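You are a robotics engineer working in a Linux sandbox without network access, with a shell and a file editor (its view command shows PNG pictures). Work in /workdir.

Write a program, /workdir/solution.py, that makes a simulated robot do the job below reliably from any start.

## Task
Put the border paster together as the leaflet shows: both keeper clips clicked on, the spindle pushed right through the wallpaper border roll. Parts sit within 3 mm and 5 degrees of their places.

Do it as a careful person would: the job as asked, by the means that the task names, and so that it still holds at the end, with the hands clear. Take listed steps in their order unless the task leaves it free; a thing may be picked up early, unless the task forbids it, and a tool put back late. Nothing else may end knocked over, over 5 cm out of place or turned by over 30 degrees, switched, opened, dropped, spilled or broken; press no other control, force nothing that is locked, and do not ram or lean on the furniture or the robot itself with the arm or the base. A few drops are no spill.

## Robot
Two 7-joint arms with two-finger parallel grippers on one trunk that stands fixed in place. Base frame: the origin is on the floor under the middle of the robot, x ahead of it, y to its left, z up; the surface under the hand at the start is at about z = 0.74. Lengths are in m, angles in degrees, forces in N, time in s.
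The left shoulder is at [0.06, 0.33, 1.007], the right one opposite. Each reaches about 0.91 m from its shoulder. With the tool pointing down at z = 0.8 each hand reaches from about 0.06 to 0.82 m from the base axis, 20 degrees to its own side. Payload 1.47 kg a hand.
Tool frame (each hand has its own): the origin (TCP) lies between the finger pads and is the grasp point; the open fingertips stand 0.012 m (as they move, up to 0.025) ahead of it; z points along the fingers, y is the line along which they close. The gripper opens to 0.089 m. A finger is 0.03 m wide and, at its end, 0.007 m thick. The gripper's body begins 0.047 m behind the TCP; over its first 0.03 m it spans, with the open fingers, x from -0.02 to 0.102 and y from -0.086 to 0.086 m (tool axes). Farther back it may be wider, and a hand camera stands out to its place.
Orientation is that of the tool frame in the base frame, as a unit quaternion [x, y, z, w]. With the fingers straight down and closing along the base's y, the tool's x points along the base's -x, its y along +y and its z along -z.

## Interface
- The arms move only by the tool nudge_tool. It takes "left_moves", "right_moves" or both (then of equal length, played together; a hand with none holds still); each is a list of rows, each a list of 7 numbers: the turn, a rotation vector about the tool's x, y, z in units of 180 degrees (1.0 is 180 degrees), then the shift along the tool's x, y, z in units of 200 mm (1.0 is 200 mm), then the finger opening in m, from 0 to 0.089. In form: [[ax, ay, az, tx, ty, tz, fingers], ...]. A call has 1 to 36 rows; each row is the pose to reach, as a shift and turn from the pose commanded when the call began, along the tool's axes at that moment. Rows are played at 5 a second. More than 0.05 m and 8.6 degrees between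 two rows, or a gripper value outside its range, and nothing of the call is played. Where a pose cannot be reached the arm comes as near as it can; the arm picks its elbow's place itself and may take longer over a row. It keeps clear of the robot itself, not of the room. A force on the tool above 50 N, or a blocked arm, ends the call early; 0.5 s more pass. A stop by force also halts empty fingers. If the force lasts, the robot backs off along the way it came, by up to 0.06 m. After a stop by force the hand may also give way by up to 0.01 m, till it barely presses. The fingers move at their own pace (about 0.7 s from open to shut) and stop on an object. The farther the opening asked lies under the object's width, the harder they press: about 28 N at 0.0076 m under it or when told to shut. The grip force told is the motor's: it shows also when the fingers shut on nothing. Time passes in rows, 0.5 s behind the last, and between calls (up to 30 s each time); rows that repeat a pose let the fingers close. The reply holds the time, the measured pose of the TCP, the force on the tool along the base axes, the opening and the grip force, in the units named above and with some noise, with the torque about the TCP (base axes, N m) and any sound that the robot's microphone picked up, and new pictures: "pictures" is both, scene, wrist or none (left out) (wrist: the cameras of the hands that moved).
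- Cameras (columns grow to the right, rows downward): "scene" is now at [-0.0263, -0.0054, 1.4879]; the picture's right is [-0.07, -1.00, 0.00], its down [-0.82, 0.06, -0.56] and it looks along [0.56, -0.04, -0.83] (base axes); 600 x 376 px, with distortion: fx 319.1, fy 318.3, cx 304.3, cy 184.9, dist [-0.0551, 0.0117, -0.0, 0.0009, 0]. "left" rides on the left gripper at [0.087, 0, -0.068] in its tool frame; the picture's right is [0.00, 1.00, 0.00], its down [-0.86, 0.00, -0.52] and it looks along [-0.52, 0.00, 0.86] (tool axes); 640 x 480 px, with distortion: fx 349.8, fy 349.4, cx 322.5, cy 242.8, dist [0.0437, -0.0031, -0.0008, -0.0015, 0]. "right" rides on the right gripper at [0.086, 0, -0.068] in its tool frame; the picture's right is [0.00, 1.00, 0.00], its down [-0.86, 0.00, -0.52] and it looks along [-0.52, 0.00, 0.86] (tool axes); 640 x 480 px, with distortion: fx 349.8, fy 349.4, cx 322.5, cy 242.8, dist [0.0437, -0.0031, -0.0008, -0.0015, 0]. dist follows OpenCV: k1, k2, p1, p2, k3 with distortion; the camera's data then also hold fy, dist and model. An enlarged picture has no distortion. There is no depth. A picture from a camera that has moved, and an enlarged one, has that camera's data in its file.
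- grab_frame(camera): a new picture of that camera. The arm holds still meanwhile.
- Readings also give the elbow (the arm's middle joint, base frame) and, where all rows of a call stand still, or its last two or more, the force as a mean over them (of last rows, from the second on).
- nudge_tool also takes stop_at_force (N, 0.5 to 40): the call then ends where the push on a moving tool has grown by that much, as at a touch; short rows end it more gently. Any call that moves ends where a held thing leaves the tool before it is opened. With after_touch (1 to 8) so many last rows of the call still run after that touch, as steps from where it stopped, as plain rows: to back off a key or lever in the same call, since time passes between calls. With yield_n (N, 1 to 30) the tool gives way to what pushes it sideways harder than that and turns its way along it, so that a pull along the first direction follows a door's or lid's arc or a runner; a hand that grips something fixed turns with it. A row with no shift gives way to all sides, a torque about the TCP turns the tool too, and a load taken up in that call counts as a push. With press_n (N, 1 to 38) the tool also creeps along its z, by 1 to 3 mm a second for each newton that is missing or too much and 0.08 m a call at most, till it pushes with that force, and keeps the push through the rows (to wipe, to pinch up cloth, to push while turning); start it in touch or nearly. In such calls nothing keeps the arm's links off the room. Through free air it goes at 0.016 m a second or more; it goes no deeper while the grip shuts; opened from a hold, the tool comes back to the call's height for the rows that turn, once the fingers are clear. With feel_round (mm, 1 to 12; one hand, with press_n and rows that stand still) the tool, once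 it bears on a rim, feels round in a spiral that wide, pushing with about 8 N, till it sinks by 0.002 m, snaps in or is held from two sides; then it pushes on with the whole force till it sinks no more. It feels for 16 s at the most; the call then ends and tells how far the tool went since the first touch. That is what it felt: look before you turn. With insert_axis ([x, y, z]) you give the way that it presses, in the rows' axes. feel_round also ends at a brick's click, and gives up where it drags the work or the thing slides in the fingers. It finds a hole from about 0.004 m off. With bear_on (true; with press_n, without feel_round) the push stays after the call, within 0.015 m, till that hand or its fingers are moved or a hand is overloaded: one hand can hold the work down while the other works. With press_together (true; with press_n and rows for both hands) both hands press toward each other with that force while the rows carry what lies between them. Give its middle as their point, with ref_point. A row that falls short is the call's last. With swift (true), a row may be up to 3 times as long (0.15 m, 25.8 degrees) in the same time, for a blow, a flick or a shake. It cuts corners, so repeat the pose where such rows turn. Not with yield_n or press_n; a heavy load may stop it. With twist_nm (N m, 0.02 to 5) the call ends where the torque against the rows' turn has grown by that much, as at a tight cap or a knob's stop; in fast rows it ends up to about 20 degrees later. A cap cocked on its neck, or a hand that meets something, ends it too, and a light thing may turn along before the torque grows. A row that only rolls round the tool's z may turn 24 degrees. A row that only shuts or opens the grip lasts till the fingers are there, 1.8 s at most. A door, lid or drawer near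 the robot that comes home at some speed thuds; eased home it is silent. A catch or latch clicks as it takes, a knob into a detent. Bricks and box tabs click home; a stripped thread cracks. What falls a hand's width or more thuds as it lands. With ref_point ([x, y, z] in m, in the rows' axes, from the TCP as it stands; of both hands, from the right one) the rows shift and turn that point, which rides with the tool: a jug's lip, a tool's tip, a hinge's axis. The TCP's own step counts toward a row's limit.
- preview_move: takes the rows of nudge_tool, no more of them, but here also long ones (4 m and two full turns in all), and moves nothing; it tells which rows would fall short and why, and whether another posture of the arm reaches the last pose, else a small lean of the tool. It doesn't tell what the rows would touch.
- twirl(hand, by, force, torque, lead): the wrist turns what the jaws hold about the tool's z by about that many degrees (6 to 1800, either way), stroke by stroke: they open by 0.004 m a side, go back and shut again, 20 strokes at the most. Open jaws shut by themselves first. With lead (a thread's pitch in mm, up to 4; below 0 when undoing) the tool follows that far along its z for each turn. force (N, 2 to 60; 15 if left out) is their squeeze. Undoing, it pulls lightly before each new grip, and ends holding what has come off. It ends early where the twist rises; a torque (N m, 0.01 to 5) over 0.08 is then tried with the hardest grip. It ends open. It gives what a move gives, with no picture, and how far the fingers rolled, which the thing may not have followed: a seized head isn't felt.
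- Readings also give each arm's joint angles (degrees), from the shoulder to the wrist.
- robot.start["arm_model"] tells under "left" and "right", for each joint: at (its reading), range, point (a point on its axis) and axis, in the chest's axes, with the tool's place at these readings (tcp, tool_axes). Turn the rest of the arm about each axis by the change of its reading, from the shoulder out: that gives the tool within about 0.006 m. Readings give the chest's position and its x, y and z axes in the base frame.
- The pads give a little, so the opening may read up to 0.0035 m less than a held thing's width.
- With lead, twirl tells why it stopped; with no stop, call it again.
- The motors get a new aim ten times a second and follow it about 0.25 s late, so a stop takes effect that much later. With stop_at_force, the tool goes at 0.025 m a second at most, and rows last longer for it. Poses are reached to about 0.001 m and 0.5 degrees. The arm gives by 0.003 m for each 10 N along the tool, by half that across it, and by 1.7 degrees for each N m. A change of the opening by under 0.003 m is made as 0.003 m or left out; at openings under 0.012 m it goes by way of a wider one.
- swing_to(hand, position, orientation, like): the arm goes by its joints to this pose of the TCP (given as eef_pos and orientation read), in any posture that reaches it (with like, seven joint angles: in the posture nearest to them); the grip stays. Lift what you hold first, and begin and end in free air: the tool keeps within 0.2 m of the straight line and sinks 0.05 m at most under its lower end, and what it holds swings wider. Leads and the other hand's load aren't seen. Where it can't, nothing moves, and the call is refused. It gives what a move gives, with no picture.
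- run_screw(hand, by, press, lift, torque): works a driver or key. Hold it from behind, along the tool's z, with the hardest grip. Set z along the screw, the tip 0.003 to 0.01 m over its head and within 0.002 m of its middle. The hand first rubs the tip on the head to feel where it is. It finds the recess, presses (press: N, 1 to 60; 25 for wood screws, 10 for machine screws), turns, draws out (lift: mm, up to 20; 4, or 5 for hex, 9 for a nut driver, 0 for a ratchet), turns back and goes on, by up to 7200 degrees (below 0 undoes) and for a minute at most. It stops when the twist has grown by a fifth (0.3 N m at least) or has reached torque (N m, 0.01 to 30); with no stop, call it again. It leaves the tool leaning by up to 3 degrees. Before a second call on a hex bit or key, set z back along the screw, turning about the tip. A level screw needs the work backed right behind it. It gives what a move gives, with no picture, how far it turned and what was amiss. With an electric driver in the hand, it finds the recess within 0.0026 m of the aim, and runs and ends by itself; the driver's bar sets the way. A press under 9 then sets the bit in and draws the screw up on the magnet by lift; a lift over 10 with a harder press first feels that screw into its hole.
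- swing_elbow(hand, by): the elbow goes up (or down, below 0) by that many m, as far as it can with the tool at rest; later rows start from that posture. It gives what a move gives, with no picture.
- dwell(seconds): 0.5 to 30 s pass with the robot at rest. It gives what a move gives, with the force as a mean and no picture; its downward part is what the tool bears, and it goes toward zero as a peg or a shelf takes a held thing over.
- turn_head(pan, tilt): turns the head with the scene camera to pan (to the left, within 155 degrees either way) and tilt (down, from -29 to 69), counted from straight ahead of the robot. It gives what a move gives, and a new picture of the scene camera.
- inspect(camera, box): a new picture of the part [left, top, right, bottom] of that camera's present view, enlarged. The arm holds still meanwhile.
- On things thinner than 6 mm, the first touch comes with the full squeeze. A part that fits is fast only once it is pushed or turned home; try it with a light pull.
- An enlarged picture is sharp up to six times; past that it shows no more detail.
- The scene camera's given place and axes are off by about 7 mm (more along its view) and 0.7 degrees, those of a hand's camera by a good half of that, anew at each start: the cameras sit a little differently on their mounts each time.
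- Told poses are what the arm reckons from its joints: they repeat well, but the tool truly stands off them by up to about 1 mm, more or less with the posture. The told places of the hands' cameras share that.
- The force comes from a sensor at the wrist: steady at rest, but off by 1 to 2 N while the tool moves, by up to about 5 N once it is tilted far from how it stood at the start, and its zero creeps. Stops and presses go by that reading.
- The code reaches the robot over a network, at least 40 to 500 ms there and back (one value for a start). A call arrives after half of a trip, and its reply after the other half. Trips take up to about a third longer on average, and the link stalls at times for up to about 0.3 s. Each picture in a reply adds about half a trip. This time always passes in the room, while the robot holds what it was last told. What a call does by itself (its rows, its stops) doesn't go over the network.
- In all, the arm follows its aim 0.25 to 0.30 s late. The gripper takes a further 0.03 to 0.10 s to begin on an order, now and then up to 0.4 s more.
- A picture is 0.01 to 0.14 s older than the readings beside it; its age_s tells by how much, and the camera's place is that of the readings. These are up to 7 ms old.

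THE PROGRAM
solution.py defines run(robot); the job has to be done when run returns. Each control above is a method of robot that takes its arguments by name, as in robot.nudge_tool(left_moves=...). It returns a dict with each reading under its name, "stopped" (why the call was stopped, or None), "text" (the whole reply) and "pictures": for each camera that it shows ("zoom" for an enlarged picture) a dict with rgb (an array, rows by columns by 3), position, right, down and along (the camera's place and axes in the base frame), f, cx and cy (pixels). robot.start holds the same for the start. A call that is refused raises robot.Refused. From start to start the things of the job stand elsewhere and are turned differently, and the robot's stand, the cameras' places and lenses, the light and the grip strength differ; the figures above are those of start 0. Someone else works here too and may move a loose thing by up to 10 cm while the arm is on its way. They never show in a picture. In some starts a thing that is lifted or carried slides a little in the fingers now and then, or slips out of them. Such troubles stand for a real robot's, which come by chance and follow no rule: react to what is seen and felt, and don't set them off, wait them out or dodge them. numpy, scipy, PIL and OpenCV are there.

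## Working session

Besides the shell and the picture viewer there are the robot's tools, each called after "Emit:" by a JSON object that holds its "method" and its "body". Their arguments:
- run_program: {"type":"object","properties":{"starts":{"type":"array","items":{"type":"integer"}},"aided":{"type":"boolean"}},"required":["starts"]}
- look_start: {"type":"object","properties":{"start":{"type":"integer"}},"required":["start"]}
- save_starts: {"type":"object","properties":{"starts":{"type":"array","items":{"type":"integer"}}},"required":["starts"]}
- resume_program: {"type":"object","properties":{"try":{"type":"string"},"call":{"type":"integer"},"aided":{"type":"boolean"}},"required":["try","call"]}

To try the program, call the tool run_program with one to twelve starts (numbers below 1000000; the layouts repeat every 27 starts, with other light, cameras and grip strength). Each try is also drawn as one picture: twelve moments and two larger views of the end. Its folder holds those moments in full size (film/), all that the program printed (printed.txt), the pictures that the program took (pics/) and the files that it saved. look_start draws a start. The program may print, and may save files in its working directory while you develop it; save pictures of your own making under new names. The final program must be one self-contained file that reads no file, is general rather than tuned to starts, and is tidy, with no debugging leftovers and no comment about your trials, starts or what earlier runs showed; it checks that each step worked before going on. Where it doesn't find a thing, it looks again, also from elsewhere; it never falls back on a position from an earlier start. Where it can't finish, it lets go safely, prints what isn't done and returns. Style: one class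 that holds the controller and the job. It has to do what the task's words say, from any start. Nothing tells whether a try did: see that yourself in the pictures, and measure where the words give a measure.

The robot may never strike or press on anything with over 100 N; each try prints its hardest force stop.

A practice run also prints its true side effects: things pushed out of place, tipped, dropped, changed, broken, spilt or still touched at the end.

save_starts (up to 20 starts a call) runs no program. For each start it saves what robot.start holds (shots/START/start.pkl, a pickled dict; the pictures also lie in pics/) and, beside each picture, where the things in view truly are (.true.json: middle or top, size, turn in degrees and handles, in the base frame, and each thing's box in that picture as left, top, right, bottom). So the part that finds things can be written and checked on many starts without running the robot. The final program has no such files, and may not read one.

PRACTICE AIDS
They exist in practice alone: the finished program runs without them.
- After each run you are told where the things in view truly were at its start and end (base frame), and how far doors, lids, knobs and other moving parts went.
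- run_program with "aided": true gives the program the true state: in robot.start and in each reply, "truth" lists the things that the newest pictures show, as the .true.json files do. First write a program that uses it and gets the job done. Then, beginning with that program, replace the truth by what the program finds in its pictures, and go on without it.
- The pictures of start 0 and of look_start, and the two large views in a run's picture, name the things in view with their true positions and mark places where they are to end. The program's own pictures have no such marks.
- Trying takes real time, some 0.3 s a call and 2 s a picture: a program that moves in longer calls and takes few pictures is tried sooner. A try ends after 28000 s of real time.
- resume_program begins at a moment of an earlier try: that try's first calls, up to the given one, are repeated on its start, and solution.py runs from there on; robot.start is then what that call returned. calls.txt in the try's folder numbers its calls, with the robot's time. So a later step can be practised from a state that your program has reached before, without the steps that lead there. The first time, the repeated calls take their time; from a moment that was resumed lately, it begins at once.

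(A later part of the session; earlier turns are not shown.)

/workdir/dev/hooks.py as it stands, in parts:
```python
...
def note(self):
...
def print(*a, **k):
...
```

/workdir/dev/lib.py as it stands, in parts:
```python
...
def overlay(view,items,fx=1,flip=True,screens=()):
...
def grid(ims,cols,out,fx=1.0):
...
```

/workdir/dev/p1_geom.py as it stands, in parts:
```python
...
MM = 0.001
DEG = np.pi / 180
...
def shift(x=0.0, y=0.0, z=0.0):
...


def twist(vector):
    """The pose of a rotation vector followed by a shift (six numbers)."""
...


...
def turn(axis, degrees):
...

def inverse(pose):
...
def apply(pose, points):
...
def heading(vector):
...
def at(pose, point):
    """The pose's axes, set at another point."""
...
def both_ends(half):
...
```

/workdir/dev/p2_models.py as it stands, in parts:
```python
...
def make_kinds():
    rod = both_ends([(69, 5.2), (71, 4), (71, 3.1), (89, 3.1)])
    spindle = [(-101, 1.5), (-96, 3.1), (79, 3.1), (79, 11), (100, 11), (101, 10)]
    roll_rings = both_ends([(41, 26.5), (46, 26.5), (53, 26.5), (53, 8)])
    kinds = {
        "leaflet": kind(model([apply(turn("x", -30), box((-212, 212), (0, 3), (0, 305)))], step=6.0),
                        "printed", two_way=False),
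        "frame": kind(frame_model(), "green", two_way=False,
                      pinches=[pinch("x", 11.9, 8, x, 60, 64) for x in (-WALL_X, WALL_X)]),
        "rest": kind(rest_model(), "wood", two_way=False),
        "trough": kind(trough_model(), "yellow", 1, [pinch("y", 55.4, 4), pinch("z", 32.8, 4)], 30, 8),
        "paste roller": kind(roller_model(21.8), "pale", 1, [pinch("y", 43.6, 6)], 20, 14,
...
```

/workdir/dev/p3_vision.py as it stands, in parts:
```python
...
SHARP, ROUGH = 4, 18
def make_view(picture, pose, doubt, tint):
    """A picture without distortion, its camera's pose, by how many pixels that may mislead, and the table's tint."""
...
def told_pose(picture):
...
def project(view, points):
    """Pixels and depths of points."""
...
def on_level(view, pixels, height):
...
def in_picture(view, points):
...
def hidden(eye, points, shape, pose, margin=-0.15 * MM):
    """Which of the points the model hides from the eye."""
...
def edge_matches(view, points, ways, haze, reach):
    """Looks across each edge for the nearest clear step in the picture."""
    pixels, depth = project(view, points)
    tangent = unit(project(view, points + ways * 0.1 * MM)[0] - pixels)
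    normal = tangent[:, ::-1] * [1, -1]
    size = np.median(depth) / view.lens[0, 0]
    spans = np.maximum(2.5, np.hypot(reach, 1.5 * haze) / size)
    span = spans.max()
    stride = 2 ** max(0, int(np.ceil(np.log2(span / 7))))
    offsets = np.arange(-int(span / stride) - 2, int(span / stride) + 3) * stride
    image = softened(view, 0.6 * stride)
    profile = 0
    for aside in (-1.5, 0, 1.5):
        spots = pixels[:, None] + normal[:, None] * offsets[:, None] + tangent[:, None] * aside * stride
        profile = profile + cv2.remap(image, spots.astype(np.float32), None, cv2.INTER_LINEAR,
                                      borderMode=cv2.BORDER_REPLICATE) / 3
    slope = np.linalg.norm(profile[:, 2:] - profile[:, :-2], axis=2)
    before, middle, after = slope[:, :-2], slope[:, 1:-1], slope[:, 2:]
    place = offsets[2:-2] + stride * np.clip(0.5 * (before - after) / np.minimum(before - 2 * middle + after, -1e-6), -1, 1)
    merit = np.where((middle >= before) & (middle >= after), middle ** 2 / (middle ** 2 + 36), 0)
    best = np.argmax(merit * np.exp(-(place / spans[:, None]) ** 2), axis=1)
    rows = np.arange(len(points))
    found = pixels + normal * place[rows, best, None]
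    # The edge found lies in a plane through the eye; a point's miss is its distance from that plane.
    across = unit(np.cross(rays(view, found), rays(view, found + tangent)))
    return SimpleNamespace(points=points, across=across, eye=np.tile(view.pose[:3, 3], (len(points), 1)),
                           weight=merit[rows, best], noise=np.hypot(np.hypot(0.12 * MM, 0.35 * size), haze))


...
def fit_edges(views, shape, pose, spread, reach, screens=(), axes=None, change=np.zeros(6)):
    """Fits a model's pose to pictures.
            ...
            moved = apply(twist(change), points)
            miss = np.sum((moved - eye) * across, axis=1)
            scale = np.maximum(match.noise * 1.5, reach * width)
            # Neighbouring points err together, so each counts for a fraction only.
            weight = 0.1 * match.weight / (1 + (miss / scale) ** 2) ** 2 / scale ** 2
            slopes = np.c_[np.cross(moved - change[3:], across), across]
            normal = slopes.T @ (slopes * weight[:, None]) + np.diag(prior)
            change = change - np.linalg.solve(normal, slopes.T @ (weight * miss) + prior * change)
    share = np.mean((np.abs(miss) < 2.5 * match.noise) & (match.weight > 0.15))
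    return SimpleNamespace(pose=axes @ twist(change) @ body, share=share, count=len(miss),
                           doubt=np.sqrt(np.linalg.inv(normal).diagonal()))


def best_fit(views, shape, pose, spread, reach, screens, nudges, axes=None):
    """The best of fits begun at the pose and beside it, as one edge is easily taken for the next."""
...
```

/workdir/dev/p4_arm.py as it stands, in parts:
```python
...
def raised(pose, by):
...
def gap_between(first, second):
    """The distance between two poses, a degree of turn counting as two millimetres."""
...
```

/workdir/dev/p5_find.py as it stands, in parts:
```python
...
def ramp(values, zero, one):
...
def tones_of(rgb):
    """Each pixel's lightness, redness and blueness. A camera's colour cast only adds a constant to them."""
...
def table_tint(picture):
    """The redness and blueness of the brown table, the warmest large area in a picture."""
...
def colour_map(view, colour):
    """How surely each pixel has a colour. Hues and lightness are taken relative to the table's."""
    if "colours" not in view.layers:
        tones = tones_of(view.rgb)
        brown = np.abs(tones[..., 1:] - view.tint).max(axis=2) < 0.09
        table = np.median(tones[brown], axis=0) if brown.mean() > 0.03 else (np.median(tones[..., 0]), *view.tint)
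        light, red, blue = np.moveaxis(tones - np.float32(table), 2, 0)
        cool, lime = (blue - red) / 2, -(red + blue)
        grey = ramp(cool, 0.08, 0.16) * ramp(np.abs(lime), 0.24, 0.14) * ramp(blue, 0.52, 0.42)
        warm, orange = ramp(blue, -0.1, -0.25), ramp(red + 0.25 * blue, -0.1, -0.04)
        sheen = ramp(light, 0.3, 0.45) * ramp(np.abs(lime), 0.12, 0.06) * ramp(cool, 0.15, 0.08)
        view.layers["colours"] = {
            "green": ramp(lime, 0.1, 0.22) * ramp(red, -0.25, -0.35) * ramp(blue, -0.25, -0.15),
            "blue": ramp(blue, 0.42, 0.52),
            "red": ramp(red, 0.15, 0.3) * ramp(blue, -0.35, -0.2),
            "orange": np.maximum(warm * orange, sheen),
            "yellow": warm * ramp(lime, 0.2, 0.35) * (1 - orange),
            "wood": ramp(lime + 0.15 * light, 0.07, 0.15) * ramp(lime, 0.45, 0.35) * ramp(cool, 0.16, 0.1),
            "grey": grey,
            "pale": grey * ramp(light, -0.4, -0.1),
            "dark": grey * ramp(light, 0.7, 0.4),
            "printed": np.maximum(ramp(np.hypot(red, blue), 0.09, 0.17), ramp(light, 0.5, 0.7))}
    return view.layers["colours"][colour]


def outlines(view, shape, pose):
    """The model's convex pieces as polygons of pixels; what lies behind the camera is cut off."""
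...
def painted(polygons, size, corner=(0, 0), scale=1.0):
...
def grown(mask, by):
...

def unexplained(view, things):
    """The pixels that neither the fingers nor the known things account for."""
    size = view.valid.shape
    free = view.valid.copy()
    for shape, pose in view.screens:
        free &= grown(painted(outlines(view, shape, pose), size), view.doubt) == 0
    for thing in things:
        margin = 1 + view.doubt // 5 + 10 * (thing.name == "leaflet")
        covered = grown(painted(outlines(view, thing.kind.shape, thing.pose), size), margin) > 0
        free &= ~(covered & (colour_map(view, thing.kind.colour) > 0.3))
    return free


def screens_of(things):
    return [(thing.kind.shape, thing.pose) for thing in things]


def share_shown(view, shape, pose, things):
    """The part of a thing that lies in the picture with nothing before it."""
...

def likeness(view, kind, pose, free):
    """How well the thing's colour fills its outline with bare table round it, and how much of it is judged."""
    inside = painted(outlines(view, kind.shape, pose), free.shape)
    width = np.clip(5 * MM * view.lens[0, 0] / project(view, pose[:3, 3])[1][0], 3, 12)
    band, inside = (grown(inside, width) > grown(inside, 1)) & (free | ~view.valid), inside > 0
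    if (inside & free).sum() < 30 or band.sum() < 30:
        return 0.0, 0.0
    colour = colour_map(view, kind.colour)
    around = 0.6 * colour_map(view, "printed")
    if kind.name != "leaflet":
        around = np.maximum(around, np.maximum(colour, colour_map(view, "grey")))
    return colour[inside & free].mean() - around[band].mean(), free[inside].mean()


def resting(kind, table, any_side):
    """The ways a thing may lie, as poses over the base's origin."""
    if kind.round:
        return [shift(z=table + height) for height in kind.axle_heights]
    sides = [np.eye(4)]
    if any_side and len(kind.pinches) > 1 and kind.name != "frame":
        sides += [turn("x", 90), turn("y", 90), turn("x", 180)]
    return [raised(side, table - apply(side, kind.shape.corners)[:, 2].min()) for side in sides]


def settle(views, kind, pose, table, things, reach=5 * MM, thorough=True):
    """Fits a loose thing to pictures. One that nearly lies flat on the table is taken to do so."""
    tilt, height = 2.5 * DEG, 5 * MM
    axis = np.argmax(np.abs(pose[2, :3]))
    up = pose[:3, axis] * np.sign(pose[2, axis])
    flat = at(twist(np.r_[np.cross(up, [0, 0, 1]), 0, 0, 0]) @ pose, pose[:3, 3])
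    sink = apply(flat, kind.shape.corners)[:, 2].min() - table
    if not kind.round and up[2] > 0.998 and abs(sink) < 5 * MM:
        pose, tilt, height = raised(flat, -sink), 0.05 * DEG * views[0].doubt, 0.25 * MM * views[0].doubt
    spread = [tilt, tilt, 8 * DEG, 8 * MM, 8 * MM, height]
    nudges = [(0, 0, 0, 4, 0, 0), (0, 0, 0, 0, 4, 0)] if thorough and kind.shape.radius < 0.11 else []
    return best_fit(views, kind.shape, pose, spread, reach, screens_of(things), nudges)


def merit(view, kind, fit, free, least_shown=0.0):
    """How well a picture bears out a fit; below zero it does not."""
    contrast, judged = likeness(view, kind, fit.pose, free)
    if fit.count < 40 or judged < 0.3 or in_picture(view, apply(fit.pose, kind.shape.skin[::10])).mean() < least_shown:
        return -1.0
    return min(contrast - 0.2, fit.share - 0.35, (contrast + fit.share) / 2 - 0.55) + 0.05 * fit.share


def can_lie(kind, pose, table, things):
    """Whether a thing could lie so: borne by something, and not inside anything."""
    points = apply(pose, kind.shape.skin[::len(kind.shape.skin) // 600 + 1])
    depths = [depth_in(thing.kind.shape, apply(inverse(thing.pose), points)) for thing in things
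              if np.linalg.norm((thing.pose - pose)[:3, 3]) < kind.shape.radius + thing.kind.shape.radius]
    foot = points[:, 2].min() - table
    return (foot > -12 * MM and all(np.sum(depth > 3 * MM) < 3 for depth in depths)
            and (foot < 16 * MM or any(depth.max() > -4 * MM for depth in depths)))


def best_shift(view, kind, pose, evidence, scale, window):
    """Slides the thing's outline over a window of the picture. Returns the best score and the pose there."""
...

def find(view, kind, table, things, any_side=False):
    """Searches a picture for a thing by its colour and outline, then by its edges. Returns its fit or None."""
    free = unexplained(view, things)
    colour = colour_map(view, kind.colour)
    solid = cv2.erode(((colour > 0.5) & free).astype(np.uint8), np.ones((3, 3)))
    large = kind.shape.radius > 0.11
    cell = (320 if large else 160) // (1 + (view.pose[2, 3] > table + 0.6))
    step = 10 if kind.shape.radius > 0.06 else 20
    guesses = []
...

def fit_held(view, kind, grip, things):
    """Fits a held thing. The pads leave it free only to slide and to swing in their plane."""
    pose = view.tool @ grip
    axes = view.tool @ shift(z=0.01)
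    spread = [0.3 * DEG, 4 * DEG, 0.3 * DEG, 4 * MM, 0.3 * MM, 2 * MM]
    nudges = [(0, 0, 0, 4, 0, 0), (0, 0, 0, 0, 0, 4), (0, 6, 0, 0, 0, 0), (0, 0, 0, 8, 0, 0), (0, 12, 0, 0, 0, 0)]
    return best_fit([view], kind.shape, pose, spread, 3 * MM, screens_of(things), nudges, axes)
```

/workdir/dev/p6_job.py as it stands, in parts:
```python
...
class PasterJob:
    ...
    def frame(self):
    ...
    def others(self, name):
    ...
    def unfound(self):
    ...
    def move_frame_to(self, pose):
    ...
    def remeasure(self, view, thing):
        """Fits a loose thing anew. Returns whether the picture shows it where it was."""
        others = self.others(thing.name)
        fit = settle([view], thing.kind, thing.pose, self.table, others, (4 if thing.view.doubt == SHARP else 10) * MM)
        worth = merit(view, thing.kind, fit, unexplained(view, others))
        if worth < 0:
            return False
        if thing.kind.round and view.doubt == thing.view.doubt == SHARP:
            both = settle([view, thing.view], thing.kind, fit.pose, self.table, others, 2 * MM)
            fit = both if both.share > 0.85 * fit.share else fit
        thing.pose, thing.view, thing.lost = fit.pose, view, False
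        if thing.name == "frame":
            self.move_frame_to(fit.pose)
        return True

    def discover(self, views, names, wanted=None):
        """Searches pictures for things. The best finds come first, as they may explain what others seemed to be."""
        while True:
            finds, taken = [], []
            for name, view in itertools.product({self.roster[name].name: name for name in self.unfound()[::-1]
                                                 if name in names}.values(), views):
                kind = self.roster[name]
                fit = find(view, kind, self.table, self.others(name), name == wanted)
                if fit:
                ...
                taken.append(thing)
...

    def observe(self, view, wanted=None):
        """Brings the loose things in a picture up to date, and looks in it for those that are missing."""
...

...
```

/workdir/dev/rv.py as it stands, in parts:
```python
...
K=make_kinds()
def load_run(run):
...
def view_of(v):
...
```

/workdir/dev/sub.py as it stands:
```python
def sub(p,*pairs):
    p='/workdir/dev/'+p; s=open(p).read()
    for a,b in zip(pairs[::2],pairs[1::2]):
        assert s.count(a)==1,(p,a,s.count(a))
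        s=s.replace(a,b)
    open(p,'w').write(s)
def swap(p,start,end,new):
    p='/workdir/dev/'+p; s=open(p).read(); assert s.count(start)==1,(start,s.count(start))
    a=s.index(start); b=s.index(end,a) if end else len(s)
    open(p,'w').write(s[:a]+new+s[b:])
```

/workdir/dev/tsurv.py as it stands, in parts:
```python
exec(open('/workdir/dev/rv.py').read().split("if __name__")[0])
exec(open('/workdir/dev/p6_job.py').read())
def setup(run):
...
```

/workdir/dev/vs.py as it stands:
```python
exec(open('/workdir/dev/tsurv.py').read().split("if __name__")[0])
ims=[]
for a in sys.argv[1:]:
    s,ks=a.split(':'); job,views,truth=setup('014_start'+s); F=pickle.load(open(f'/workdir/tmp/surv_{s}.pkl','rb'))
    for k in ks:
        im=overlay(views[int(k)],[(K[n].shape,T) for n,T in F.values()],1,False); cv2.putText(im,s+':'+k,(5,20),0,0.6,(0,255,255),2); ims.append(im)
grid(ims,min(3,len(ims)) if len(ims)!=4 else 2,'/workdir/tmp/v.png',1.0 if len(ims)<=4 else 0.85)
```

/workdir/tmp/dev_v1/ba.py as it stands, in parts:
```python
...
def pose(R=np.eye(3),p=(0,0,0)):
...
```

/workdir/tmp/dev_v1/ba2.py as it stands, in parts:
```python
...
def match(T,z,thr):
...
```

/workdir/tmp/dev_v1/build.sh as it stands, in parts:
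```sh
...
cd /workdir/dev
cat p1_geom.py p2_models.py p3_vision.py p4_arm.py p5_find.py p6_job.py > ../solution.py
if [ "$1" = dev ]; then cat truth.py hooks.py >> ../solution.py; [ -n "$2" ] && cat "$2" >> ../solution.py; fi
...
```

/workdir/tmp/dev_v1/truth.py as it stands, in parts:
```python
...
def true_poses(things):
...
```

View /workdir/tmp/v.png

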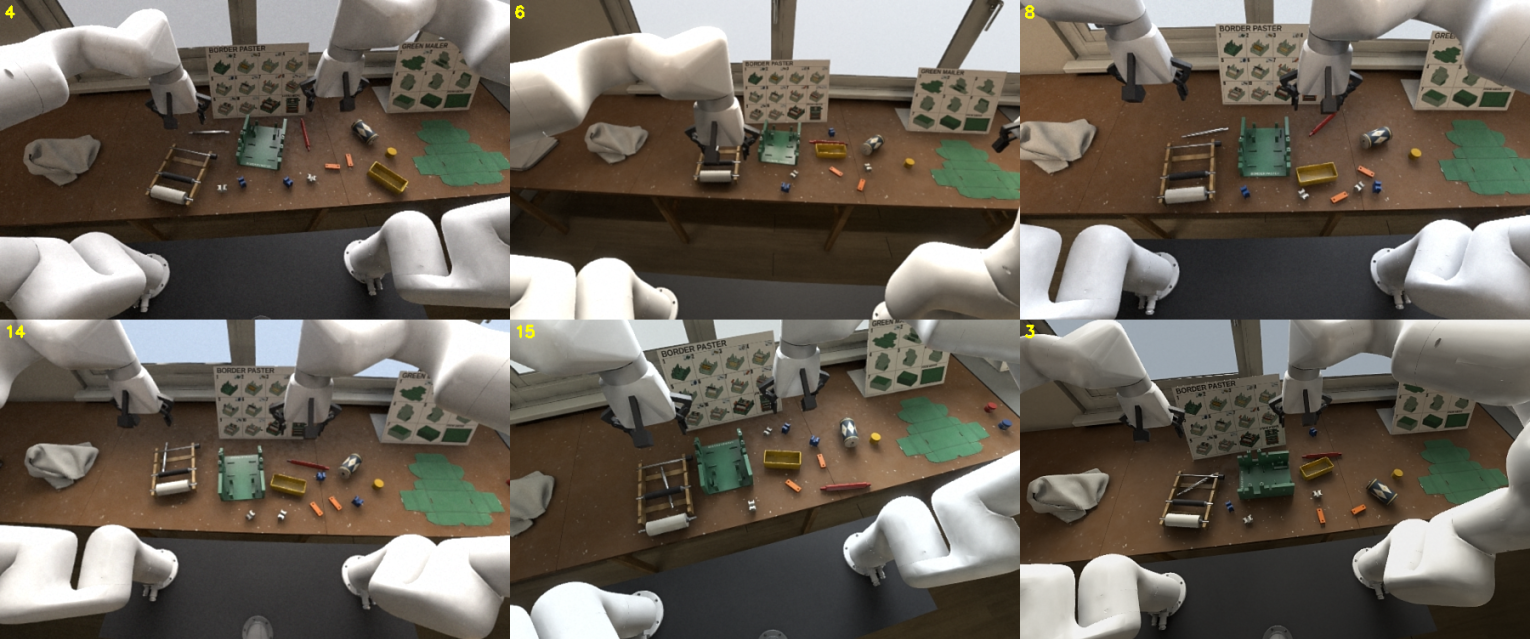

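```bash
cd /workdir && sed -i "1s/.*/exec(open('\/workdir\/dev\/rv.py').read())/" dev/tsurv.py && sed -i "1s/.*/exec(open('\/workdir\/dev\/tsurv.py').read())/" dev/vs.py && python3 dev/vs.py 30:012345 && echo ok
```

```text
ok
```

View /workdir/tmp/v.png

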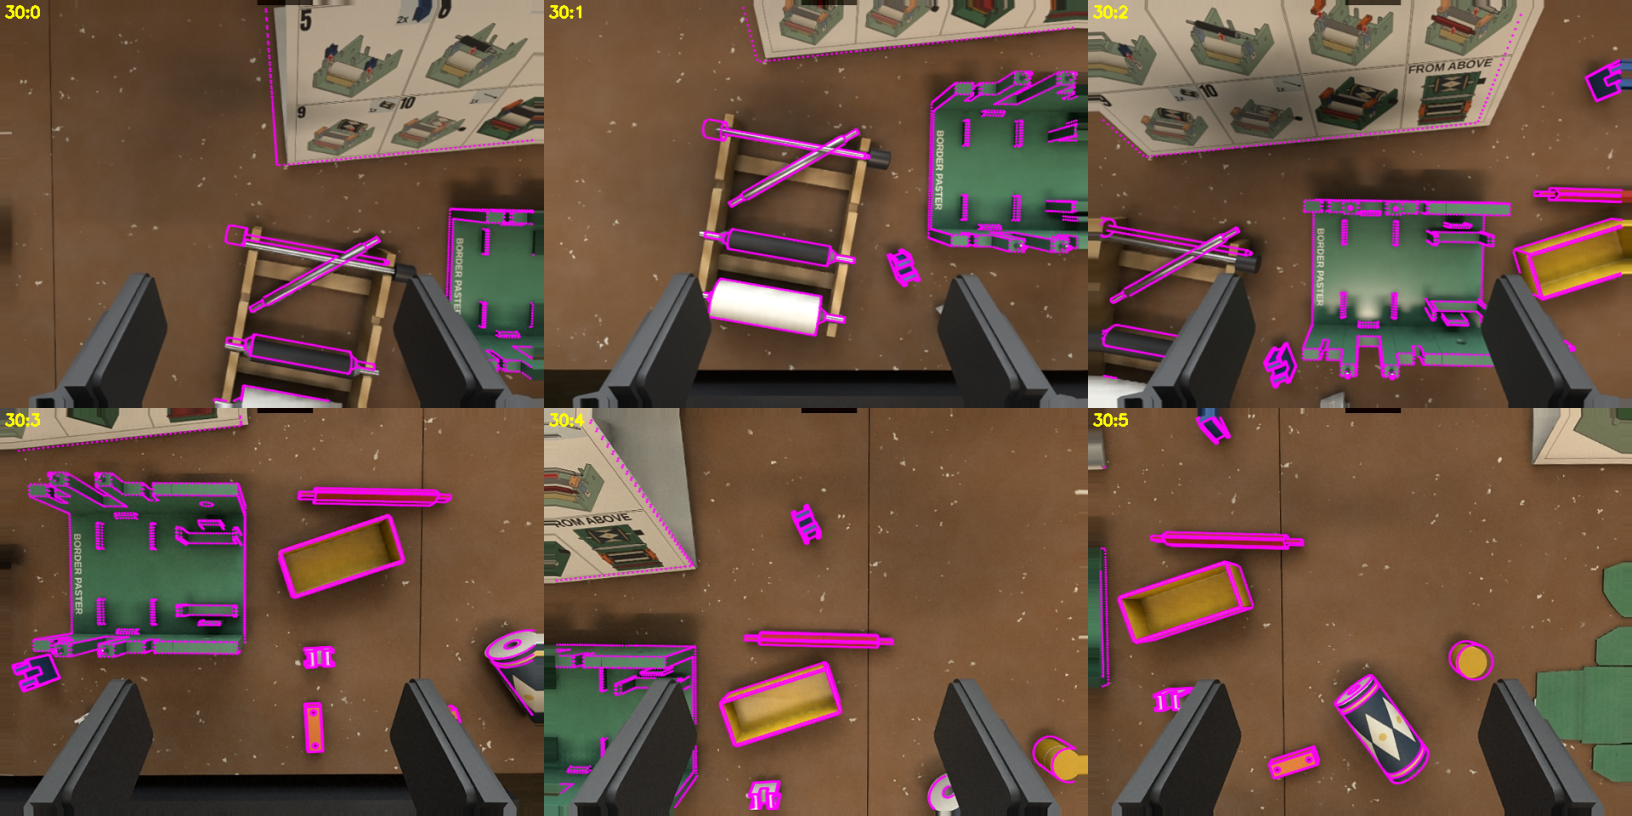

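```bash
cd /workdir && cat > dev/cstat.py <<'E'
exec(open('/workdir/dev/tsurv.py').read())
S={}
rng=np.random.default_rng(0)
for d in sorted(glob.glob('/workdir/runs/014_*'))+sorted(glob.glob('/workdir/runs/013_*')):
    V=list(load_run(d.split('/')[-1]).values()); V=[v for v in V if v['doubt']==SHARP]
    if '013' in d: V=[v for v in V if not v['held']][:14]
    for v in V:
        view=view_of(v); tones=tones_of(view.rgb); brown=np.abs(tones[...,1:]-view.tint).max(axis=2)<0.09
        t=tones-np.median(tones[brown],axis=0)
        free=view.valid.copy()
        for sh,T in view.screens: free&=grown(painted(outlines(view,sh,T),free.shape),6)==0
        tp=true_poses(v['truth']); M=[painted(outlines(view,K[n].shape,T),free.shape) for n,T,_ in tp]
        tot=sum(grown(m,3) for m in M) if M else 0*free
        for (n,T,_),m in zip(tp,M):
            ins=(cv2.erode(m,np.ones((3,3) if n in('rod','spindle') else (5,5)))>0)&free&(tot==1)
            p=t[ins]
            if len(p)>30: S.setdefault(n,[]).append(p[rng.choice(len(p),300)])
        px=np.argwhere(free&(tot==0))[::40,::-1]; P=on_level(view,px,0.74); F=[T for n,T,_ in tp if n=='frame']
        if F:
            ok=(P[:,0]>F[0][0,3]-0.15)&(P[:,0]<F[0][0,3]+0.12)&(P[:,1]>-0.38)&(P[:,1]<0.5); px=px[ok]
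            if len(px): S.setdefault('table',[]).append(t[px[:,1],px[:,0]])
S={k:np.vstack(v) for k,v in S.items()}; pickle.dump(S,open('/workdir/tmp/cstat.pkl','wb'))
E
python3 dev/cstat.py; cat > tmp/m.py <<'E'
import pickle,numpy as np,cv2
S=pickle.load(open('/workdir/tmp/cstat.pkl','rb')); tiles=[]
def tile(x,y,rx,ry,name):
    H=np.histogram2d(y,x,bins=(100,130),range=(ry,rx))[0]; H=np.log1p(H/H.sum()*3e4); im=cv2.applyColorMap((H/H.max()*255).astype(np.uint8)[::-1],cv2.COLORMAP_INFERNO); im=cv2.resize(im,None,fx=2,fy=2,interpolation=0)
    for a in np.arange(-2,2.1,0.2):
        u=int((a-rx[0])/(rx[1]-rx[0])*260); cv2.line(im,(u,0),(u,200),(140,140,140) if abs(a)<1e-6 else (60,60,60))
    for a in np.arange(-2,2.1,0.2 if ry[1]<1.3 else 0.5):
        w=int(200-(a-ry[0])/(ry[1]-ry[0])*200); cv2.line(im,(0,w),(260,w),(140,140,140) if abs(a)<1e-6 else (60,60,60))
    cv2.putText(im,name,(3,14),0,0.45,(0,255,0),1); cv2.rectangle(im,(0,0),(259,199),(255,255,255)); return im
names=['table','rest','rod','spindle','press roller','paste roller','white block','roll','leaflet','clip','trough','frame']
for n in names:
    l,r,b=S[n].T; cool,lime=(b-r)/2,-(r+b)
    tiles.append([tile(cool,lime,(-0.6,0.7),(-0.5,0.5),n+' cool/lime'),tile(cool,l,(-0.6,0.7),(-2,1.5),n+' cool/light')])
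rows=[np.hstack([t[k] for t in tiles[i:i+6]]) for i in (0,6) for k in (0,1)]
cv2.imwrite('/workdir/tmp/v.png',np.vstack(rows))
E
python3 tmp/m.py
```

```text
(no output)
```

View /workdir/tmp/v.png

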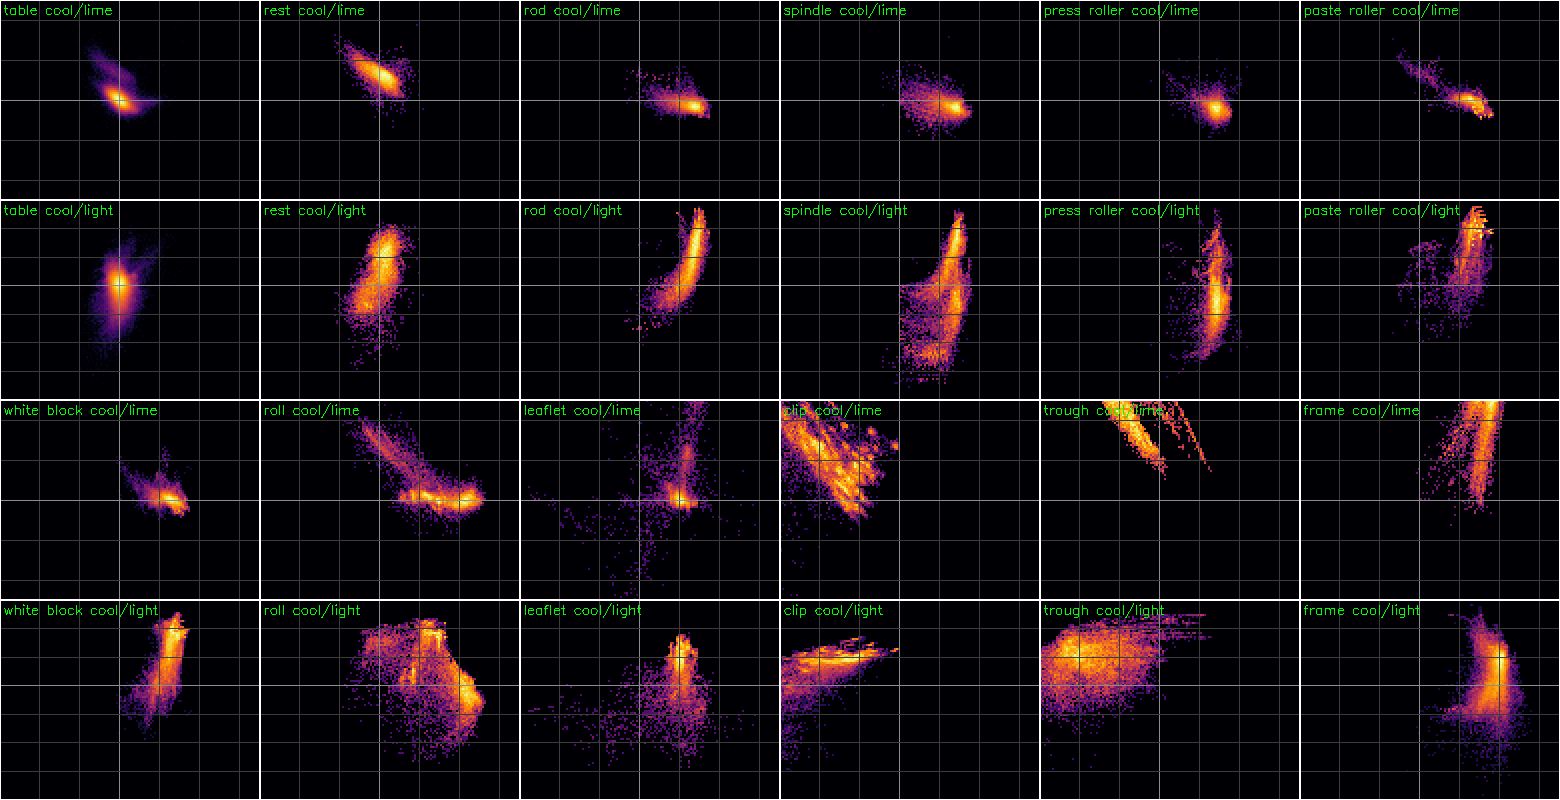

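```bash
cd /workdir && cat > tmp/m.py <<'E'
exec(open('/workdir/dev/tsurv.py').read())
ims=[]
for s in (29,33,34,35,39,45):
    p=sorted(glob.glob(f'runs/014_start{s}/pics/*scene.png'))[1]
    j=json.load(open(p[:-4]+'.json')); j['rgb']=np.array(Image.open(p).convert('RGB'))
    view=make_view(j,told_pose(j),ROUGH,table_tint(j))
    im=view.rgb[:,:,::-1].copy(); cv2.putText(im,str(s),(5,20),0,0.6,(0,255,255),2); ims.append(im)
grid(ims,3,'tmp/v.png',0.9)
E
python3 tmp/m.py
```

```text
(no output)
```

View /workdir/tmp/v.png

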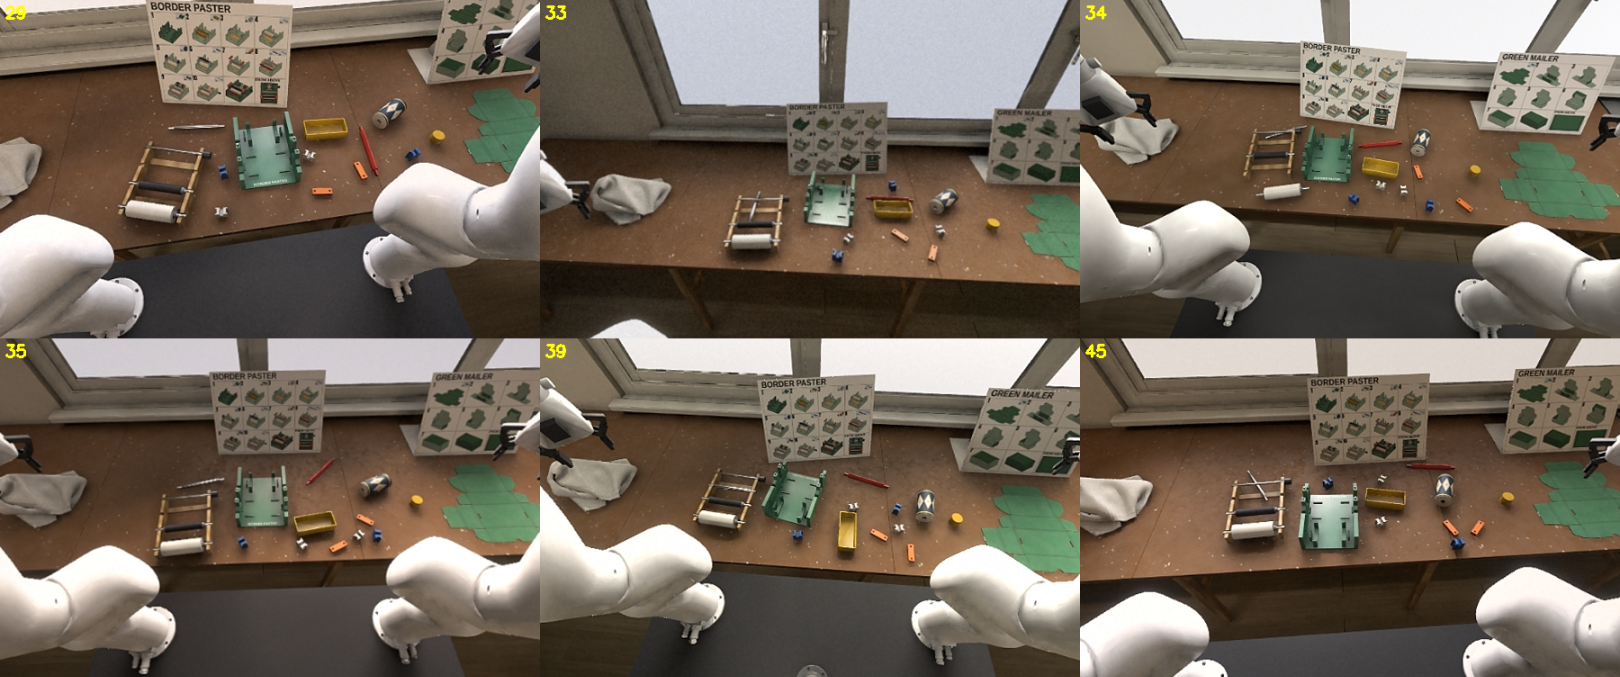

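```bash
cd /workdir && cat > tmp/m.py <<'E'
exec(open('/workdir/dev/tsurv.py').read())
R={}; crops=[]
for s in (29,30,31,33,34,35,37,39,40,42,44,45):
    job,views,truth=setup(f'014_start{s}')
    for n,T,t in truth:
        if n in('roll','paste roller','press roller','spindle'):
            sc=[(K[m].shape,U) for m,U,_ in truth if U is not T]
            vs=[v for v in views if in_picture(v,T[:3,3][None])[0]]
            f=fit_edges(vs,K[n].shape,T,[2.5*DEG]*3+[5*MM]*3,3*MM,sc)
            R.setdefault(n,[]).append(np.r_[(inverse(T)@f.pose)[:3,3]*1000,f.share,len(vs)])
            if n=='roll' and len(crops)<4:
                v=min(vs,key=lambda v:np.linalg.norm(project(v,T[:3,3])[0]-[320,200])); im=overlay(v,[(K[n].shape,T)],3,False); u,w=(project(v,T[:3,3])[0][0]*3).astype(int)
                crops.append(cv2.getRectSubPix(im,(400,400),(float(u),float(w))))
            if n=='roll': size=t['size']
for n,r in R.items(): print(n,np.mean(r,0),np.std(r,0))
print(size)
grid(crops,4,'tmp/v.png')
E
python3 tmp/m.py
```

```text
paste roller [-0.07 -0.44 -1.17  0.93  1.75] [0.67 0.49 1.3  0.07 0.83]
press roller [ 0.45 -0.21 -0.69  0.84  3.  ] [0.37 0.39 0.69 0.05 0.  ]
spindle [-0.92  0.14  0.06  0.85  3.  ] [0.41 0.36 0.91 0.04 0.  ]
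roll [ 0.15 -0.23  1.21  0.6   2.67] [0.55 0.64 1.   0.05 0.62]
[0.106, 0.053, 0.053]
```

View /workdir/tmp/v.png

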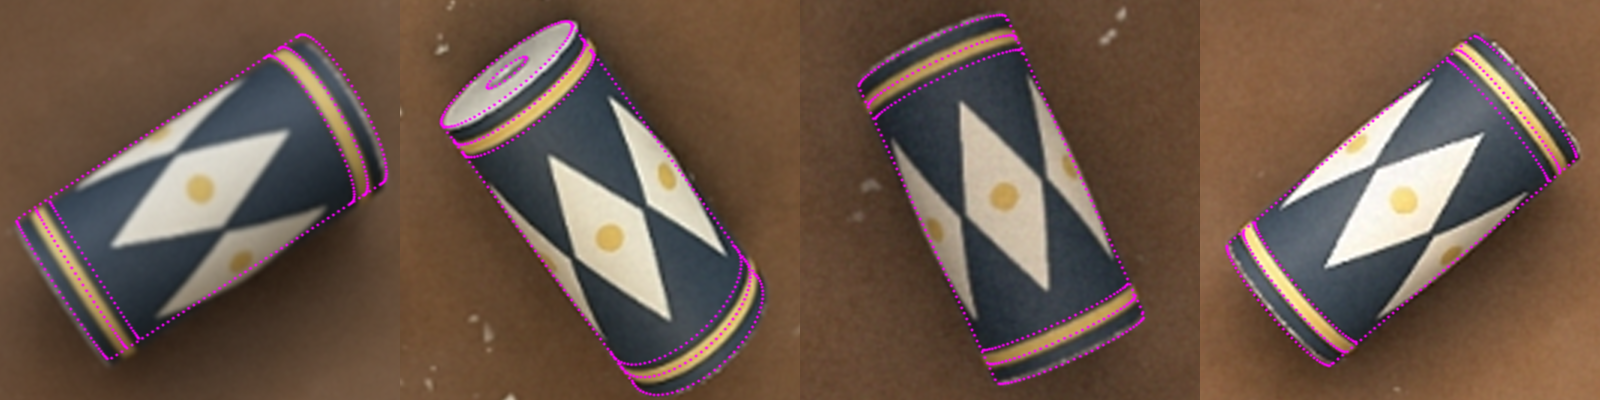

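```bash
cd /workdir && cat > tmp/m.py <<'E'
exec(open('/workdir/dev/tsurv.py').read())
xs=np.arange(36,60,0.25); P=[]
for s in (29,30,31,33,34,35,37,39,40,42,44,45):
    job,views,truth=setup(f'014_start{s}')
    for n,T,t in truth:
        if n!='roll': continue
        T[2,3]=0.7665
        for v in views:
            e=apply(inverse(T),v.pose[:3,3])
            if abs(e[0])>0.12: continue
            ph=np.arctan2(e[2],e[1]); prof=0; ok=True
            for sg in (-1,1):
                for d in (-0.3,0,0.3):
                    pts=apply(T,np.c_[sg*xs,np.full(len(xs),26.5*np.cos(ph+d)),np.full(len(xs),26.5*np.sin(ph+d))]*MM)
                    ok&=in_picture(v,pts).all() and not any(hidden(v.pose[:3,3],pts,*sc).any() for sc in v.screens)
                    prof=prof+cv2.remap(v.rgb.astype(np.float32),project(v,pts)[0][None].astype(np.float32),None,1)[0]
            if ok: P.append(prof[:,0]/prof[:,0].max())
p=np.mean(P,0); print(len(P)); print(' '.join(f'{x:.1f}:{q:.2f}' for x,q in zip(xs[::2],p[::2])))
E
python3 tmp/m.py
```

```text
19
36.0:0.32 36.5:0.32 37.0:0.32 37.5:0.32 38.0:0.32 38.5:0.32 39.0:0.32 39.5:0.32 40.0:0.32 40.5:0.33 41.0:0.35 41.5:0.40 42.0:0.49 42.5:0.62 43.0:0.75 43.5:0.87 44.0:0.95 44.5:0.99 45.0:1.00 45.5:0.99 46.0:0.96 46.5:0.89 47.0:0.78 47.5:0.64 48.0:0.51 48.5:0.41 49.0:0.36 49.5:0.33 50.0:0.33 50.5:0.34 51.0:0.36 51.5:0.41 52.0:0.49 52.5:0.53 53.0:0.54 53.5:0.51 54.0:0.48 54.5:0.45 55.0:0.43 55.5:0.42 56.0:0.42 56.5:0.42 57.0:0.42 57.5:0.42 58.0:0.42 58.5:0.43 59.0:0.43 59.5:0.43
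```

```bash
cd /workdir && cat > tmp/e.py <<'E'
exec(open('dev/sub.py').read())
sub('p2_models.py','both_ends([(41, 26.5), (46, 26.5), (53, 26.5), (53, 8)])','both_ends([(42.6, 26.5), (47.4, 26.5), (53, 26.5), (53, 8)])')
sub('p3_vision.py','''    return SimpleNamespace(points=points, across=across, eye=''','''    return SimpleNamespace(points=points, ways=ways, across=across, eye=''',
'''    share = np.mean((np.abs(miss) < 2.5 * match.noise) & (match.weight > 0.15))
''','''    # The few edges at the ends of a long part count for more than the many along it.
    lengthwise = np.abs(match.ways @ pose[:3, 0]) > 0.7
    counts = np.where(lengthwise, lengthwise.sum(), len(miss) - lengthwise.sum())
    share = np.average((np.abs(miss) < 2.5 * match.noise) & (match.weight > 0.15), weights=(counts + 10.0) ** -0.5)
''')
sub('p5_find.py','"wood": ramp(lime + 0.15 * light, 0.07, 0.15) * ramp(lime, 0.45, 0.35) * ramp(cool, 0.16, 0.1),',
 '"wood": ramp(lime + 0.75 * cool, 0.05, 0.09) * ramp(lime, 0.4, 0.3) * ramp(cool, 0.16, 0.1),')
swap('p5_find.py','def unexplained(view, things):','def screens_of','''def mark_unexplained(views, things):
    """Notes in each view the pixels that neither the fingers nor the known things account for."""
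    for view in views:
        view.free = view.valid.copy()
        for shape, pose in view.screens:
            view.free &= grown(painted(outlines(view, shape, pose), view.free.shape), view.doubt) == 0
        for thing in things:
            margin = 1 + view.doubt // 5 + 10 * (thing.name == "leaflet")
            covered = grown(painted(outlines(view, thing.kind.shape, thing.pose), view.free.shape), margin) > 0
            view.free &= ~(covered & (colour_map(view, thing.kind.colour) > 0.3))


''')
swap('p5_find.py','def likeness(view, kind, pose, free):','def resting','''def likeness(view, kind, pose):
    """How well the thing's colour fills its outline with bare table round it, and how much of it is judged."""
    inside = painted(outlines(view, kind.shape, pose), view.free.shape)
    width = np.clip(5 * MM * view.lens[0, 0] / project(view, pose[:3, 3])[1][0], 3, 12)
    band, inside = (grown(inside, width) > grown(inside, 1)) & (view.free | ~view.valid), inside > 0
    if (inside & view.free).sum() < 30 or band.sum() < 30:
        return 0.0, 0.0
    colour = colour_map(view, kind.colour)
    around = np.maximum(0.6 * colour_map(view, "printed"), np.maximum(colour, colour_map(view, "grey")))
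    judged = view.free[inside].mean() * in_picture(view, apply(pose, kind.shape.skin[::10])).mean()
    return colour[inside & view.free].mean() - around[band].mean(), judged


''')
swap('p5_find.py','def settle(views','def can_lie','''def settle(views, kind, pose, table, things, reach=5 * MM, thorough=True):
    """Fits a loose thing to pictures. One that nearly lies level on the table or the rest is taken to do so."""
    tilt, height = 2.5 * DEG, 5 * MM
    if kind.round:
        level = at(turn("z", heading(pose[:, 0])), pose[:3, 3])
        sink = min((pose[2, 3] - table - axle for axle in kind.axle_heights), key=abs)
        is_level = abs(pose[2, 0]) < 0.05 and pose[2, 3] - sink > table + 11 * MM
    else:
        axis = np.argmax(np.abs(pose[2, :3]))
        up = pose[:3, axis] * np.sign(pose[2, axis])
        level = at(twist(np.r_[np.cross(up, [0, 0, 1]), 0, 0, 0]) @ pose, pose[:3, 3])
        sink, is_level = apply(level, kind.shape.corners)[:, 2].min() - table, up[2] > 0.998
    if is_level and abs(sink) < 5 * MM:
        slack = views[0].doubt * (1 + kind.round)
        pose, tilt, height = raised(level, -sink), 0.05 * DEG * slack, 0.25 * MM * views[0].doubt
    spread = [tilt, tilt, 8 * DEG, 8 * MM, 8 * MM, height]
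    nudges = [(0, 0, 0, 4, 0, 0), (0, 0, 0, 0, 4, 0), (0, 0, 0, 10, 0, 0)] if thorough else []
    axes = at(turn("z", heading(pose[:, 0])), pose[:3, 3])
    return best_fit(views, kind.shape, pose, spread, reach, screens_of(things), nudges, axes)


def merit(views, kind, fit, least_judged=0.3):
    """How well the pictures bear out a fit; below zero they do not."""
    contrasts, judged = np.array([likeness(view, kind, fit.pose) for view in views]).T
    if fit.count < 40 or judged.max() < least_judged:
        return -1.0
    contrast = np.average(contrasts, weights=judged)
    worth = min(contrast - 0.2, fit.share - 0.35, (contrast + fit.share) / 2 - 0.55) + 0.05 * fit.share
    return worth + 0.05 * min(judged.sum() - judged.max(), 1)


''')
swap('p5_find.py','def find(view, kind','def fit_held','''def guesses(view, kind, table, any_side):
    """Yields poses at which a thing's outline covers its colour in a picture, the likeliest first."""
    colour = colour_map(view, kind.colour)
    solid = cv2.erode(((colour > 0.5) & view.free).astype(np.uint8), np.ones((3, 3)))
    large = kind.shape.radius > 0.11
    cell = (320 if large else 160) // (1 + (view.pose[2, 3] > table + 0.6))
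    step = 10 if kind.shape.radius > 0.06 else 20
    found = []
    for top, left in itertools.product(range(0, 480, cell), range(0, 640, cell)):
        rows, columns = np.nonzero(solid[top:top + cell, left:left + cell])
        if len(rows) < 20:
            continue
        pixel = np.array([left + columns.mean(), top + rows.mean()])
        spot = on_level(view, pixel, table)[0]
        if spot[0] > 1.15 or abs(spot[1]) > 0.75:
            continue
        scale = min(1.0, np.linalg.norm(spot - view.pose[:3, 3]) / view.lens[0, 0] / ((4 if large else 2) * MM))
        evidence = cv2.resize((colour - 0.5) * view.free, None, fx=scale, fy=scale, interpolation=cv2.INTER_AREA)
        for lie in resting(kind, table, any_side):
            spot = on_level(view, pixel, lie[2, 3])[0]
            half_turn = len(kind.twins) > 1 and abs(lie[2, 2]) > 0.5
            for yaw in range(0, 180 if half_turn else 360, step):
                score, pose = best_shift(view, kind, at(turn("z", yaw) @ lie, spot), evidence, scale, 0.65 * cell)
                found.append((score, pose, evidence, scale))
    tried = []
    for score, pose, evidence, scale in sorted(found, key=lambda guess: -guess[0]):
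        if score < 0.2 or len(tried) >= (10 if any_side or kind.round else 5):
            break
        if all(np.linalg.norm((pose - other)[:3, 3]) > 0.015 or gap_between(at(pose, other[:3, 3]), other) > 0.05
               for other in tried):
            tried.append(pose)
            for spread in (step / 2, step / 4):
                score, pose = max((best_shift(view, kind, at(turn("z", yaw) @ pose, pose[:3, 3]), evidence, scale, 25)
                                   for yaw in (-spread, 0, spread)), key=lambda guess: guess[0])
            if score > 0.25:
                yield pose


def find(view, views, kind, table, things, any_side):
    """Searches a picture for a thing, and checks each guess by all the pictures. Returns the best fit or None."""
    best = None
    for pose in guesses(view, kind, table, any_side):
        fit = settle([view], kind, pose, table, things, (12 if kind.shape.radius > 0.11 else 5) * MM, False)
        if merit([view], kind, fit, 0.45) < -0.1 or not can_lie(kind, fit.pose, table, things):
            continue
        witnesses = [other for other in views if other is view or share_shown(other, kind.shape, fit.pose, things) > 0.4]
        fit = settle(witnesses, kind, fit.pose, table, things, 4 * MM)
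        fit.merit, fit.view = merit(witnesses, kind, fit, 0.55), view
        if fit.merit > (best.merit if best else 0) and can_lie(kind, fit.pose, table, things):
            best = fit
    return best


def find_leaflet(view, frame):
    """The leaflet's pose or None. It faces the robot from behind the frame, its foot showing against the table."""
    cell, best = 4 * MM, (0.6, None)
    foot = np.zeros((18, 116), bool)
    foot[5:, 5:-5] = True
    template = np.float32(foot / foot.sum() - ~foot / (~foot).sum())
    ahead, aside = np.mgrid[:110, :240] * cell
    for yaw in range(-116, -63, 2):
        axes = shift(*frame[:3, 3]) @ turn("z", yaw) @ shift(-0.48, 0.06)
        pixels = project(view, apply(axes, np.dstack([aside, ahead, 0 * ahead]).reshape(-1, 3)))[0]
        plan = cv2.remap(colour_map(view, "printed"), np.float32(pixels).reshape(*ahead.shape, 2), None, cv2.INTER_LINEAR,
                         borderValue=0.5)
        _, score, _, spot = cv2.minMaxLoc(cv2.matchTemplate(plan, template, cv2.TM_CCORR))
        if score > best[0]:
            best = score, axes @ shift((spot[0] + 57.5) * cell, (spot[1] + 4.5) * cell)
    return best[1]


''')
sub('p6_job.py','''        worth = merit(view, thing.kind, fit, unexplained(view, others))
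        if worth < 0:
''','''        mark_unexplained([view], others)
        if merit([view], thing.kind, fit) < 0:
''')
swap('p6_job.py','    def discover(self','    def observe(self','''    def note(self, name, pose, view):
        self.things[name] = SimpleNamespace(name=name, kind=self.roster[name], pose=pose, view=view, lost=False, place=None)
        if name == "frame":
            self.move_frame_to(pose)

    def discover(self, views, names, wanted=None, earlier=()):
        """Searches pictures for things. The best finds come first, as they may explain what others seemed to be."""
        while True:
            names = [name for name in names if name in self.unfound() and name != "leaflet"]
            known, finds, taken = self.others(None), [], []
            mark_unexplained([*views, *earlier], known)
            for name, view in itertools.product({self.roster[name].name: name for name in names[::-1]}.values(), views):
                kind = self.roster[name]
                fit = find(view, [*views, *earlier], kind, self.table, known, name == wanted)
                if fit:
                    doubts = sum(sort is kind and np.linalg.norm((pose - fit.pose)[:3, 3]) < 0.03 for sort, pose in self.refuted)
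                    finds.append((fit.merit - 0.15 * doubts, name, fit))
            for _, name, fit in sorted(finds, key=lambda found: -found[0]):
                radius = self.roster[name].shape.radius
                if name in self.unfound() and all(np.linalg.norm((fit.pose - pose)[:3, 3]) > max(radius, size) for pose, size in taken):
                    self.note(name, fit.pose, fit.view)
                taken.append((fit.pose, radius))
            if not finds:
                return

    def take_stock(self, views):
        """Finds all things in a set of pictures, the large ones first."""
        if "leaflet" in self.things:
            leaflet = self.things["leaflet"]
            leaflet.pose = settle(views, leaflet.kind, leaflet.pose, self.table, self.others("leaflet"), 20 * MM).pose
        self.discover(views, ["rest"])
        self.discover(views, self.roster)

''')
E
python3 tmp/e.py; cat > tmp/m.py <<'E'
exec(open('/workdir/dev/tsurv.py').read())
for s in (29,30,31,33,34,35,37,39,40,42,44,45):
    p=sorted(glob.glob(f'runs/014_start{s}/pics/*scene.png'))[1]
    j=json.load(open(p[:-4]+'.json')); j['rgb']=np.array(Image.open(p).convert('RGB'))
    view=make_view(j,told_pose(j),ROUGH,table_tint(j))
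    job,views,truth=setup(f'014_start{s}'); L=[T for n,T,_ in truth if n=='leaflet'][0]
    def e(T): return (inverse(L)@T)[:3,3].round(3)*1000, round(heading((inverse(L)@T)[:,0]),1)
    P=find_leaflet(view,job.frame.pose)
    if P is None: print(s,None); continue
    f=settle([view],K['leaflet'],P,0.74,[job.frame],12*MM)
    g=settle(views,K['leaflet'],P,job.table,[job.frame],20*MM)
    print(s,*e(P),'|',*e(f.pose),f'{f.share:.2f} |',*e(g.pose),f'{g.share:.2f}/{g.count}')
E
python3 tmp/m.py
```

```text
29 [-10.  18.   0.] -1.0 | [-9. 23. -2.] -1.5 0.73 | [-10.  16.   2.] -2.7 0.38/250
30 [-12.  -2.   0.] 1.0 | [-10.   4.  -7.] 1.0 1.00 | [-12.  -0.   3.] 0.3 0.70/426
31 [-4. -9. -0.] 1.0 | [-5. -0. -3.] 0.2 0.88 | [ 1. -0.  1.] 0.1 0.59/466
33 [ 20. -21.   0.] -0.0 | [ 22. -11.  -3.] 1.8 0.84 | [16.  0.  3.] 0.4 0.61/429
34 [-7.  9.  0.] 1.0 | [-12.   8.   8.] 0.7 0.90 | [-2. -0.  2.] -0.2 0.68/339
35 None
37 [-1. -3. -0.] 1.0 | [ 1.  2. -4.] -2.1 0.69 | [-3. -0.  2.] -0.5 0.80/317
39 None
40 [-4. 25.  1.] 0.0 | [-8. 23.  7.] -0.5 0.80 | [-1. 24.  3.] 1.9 0.24/428
42 [-14. -11.   0.] 1.0 | [-17.  -6.  -2.] 0.2 0.77 | [-2.  0.  2.] -0.0 0.58/277
44 [-46.  -4.   0.] -0.0 | [-39.   2.   3.] -1.1 0.54 | [-39.  -1.   3.] -0.2 0.68/282
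45 [-2.  2.  1.] 1.0 | [-3. 10. -5.] -0.3 0.96 | [ 2. -0.  2.] -0.1 0.60/199
```

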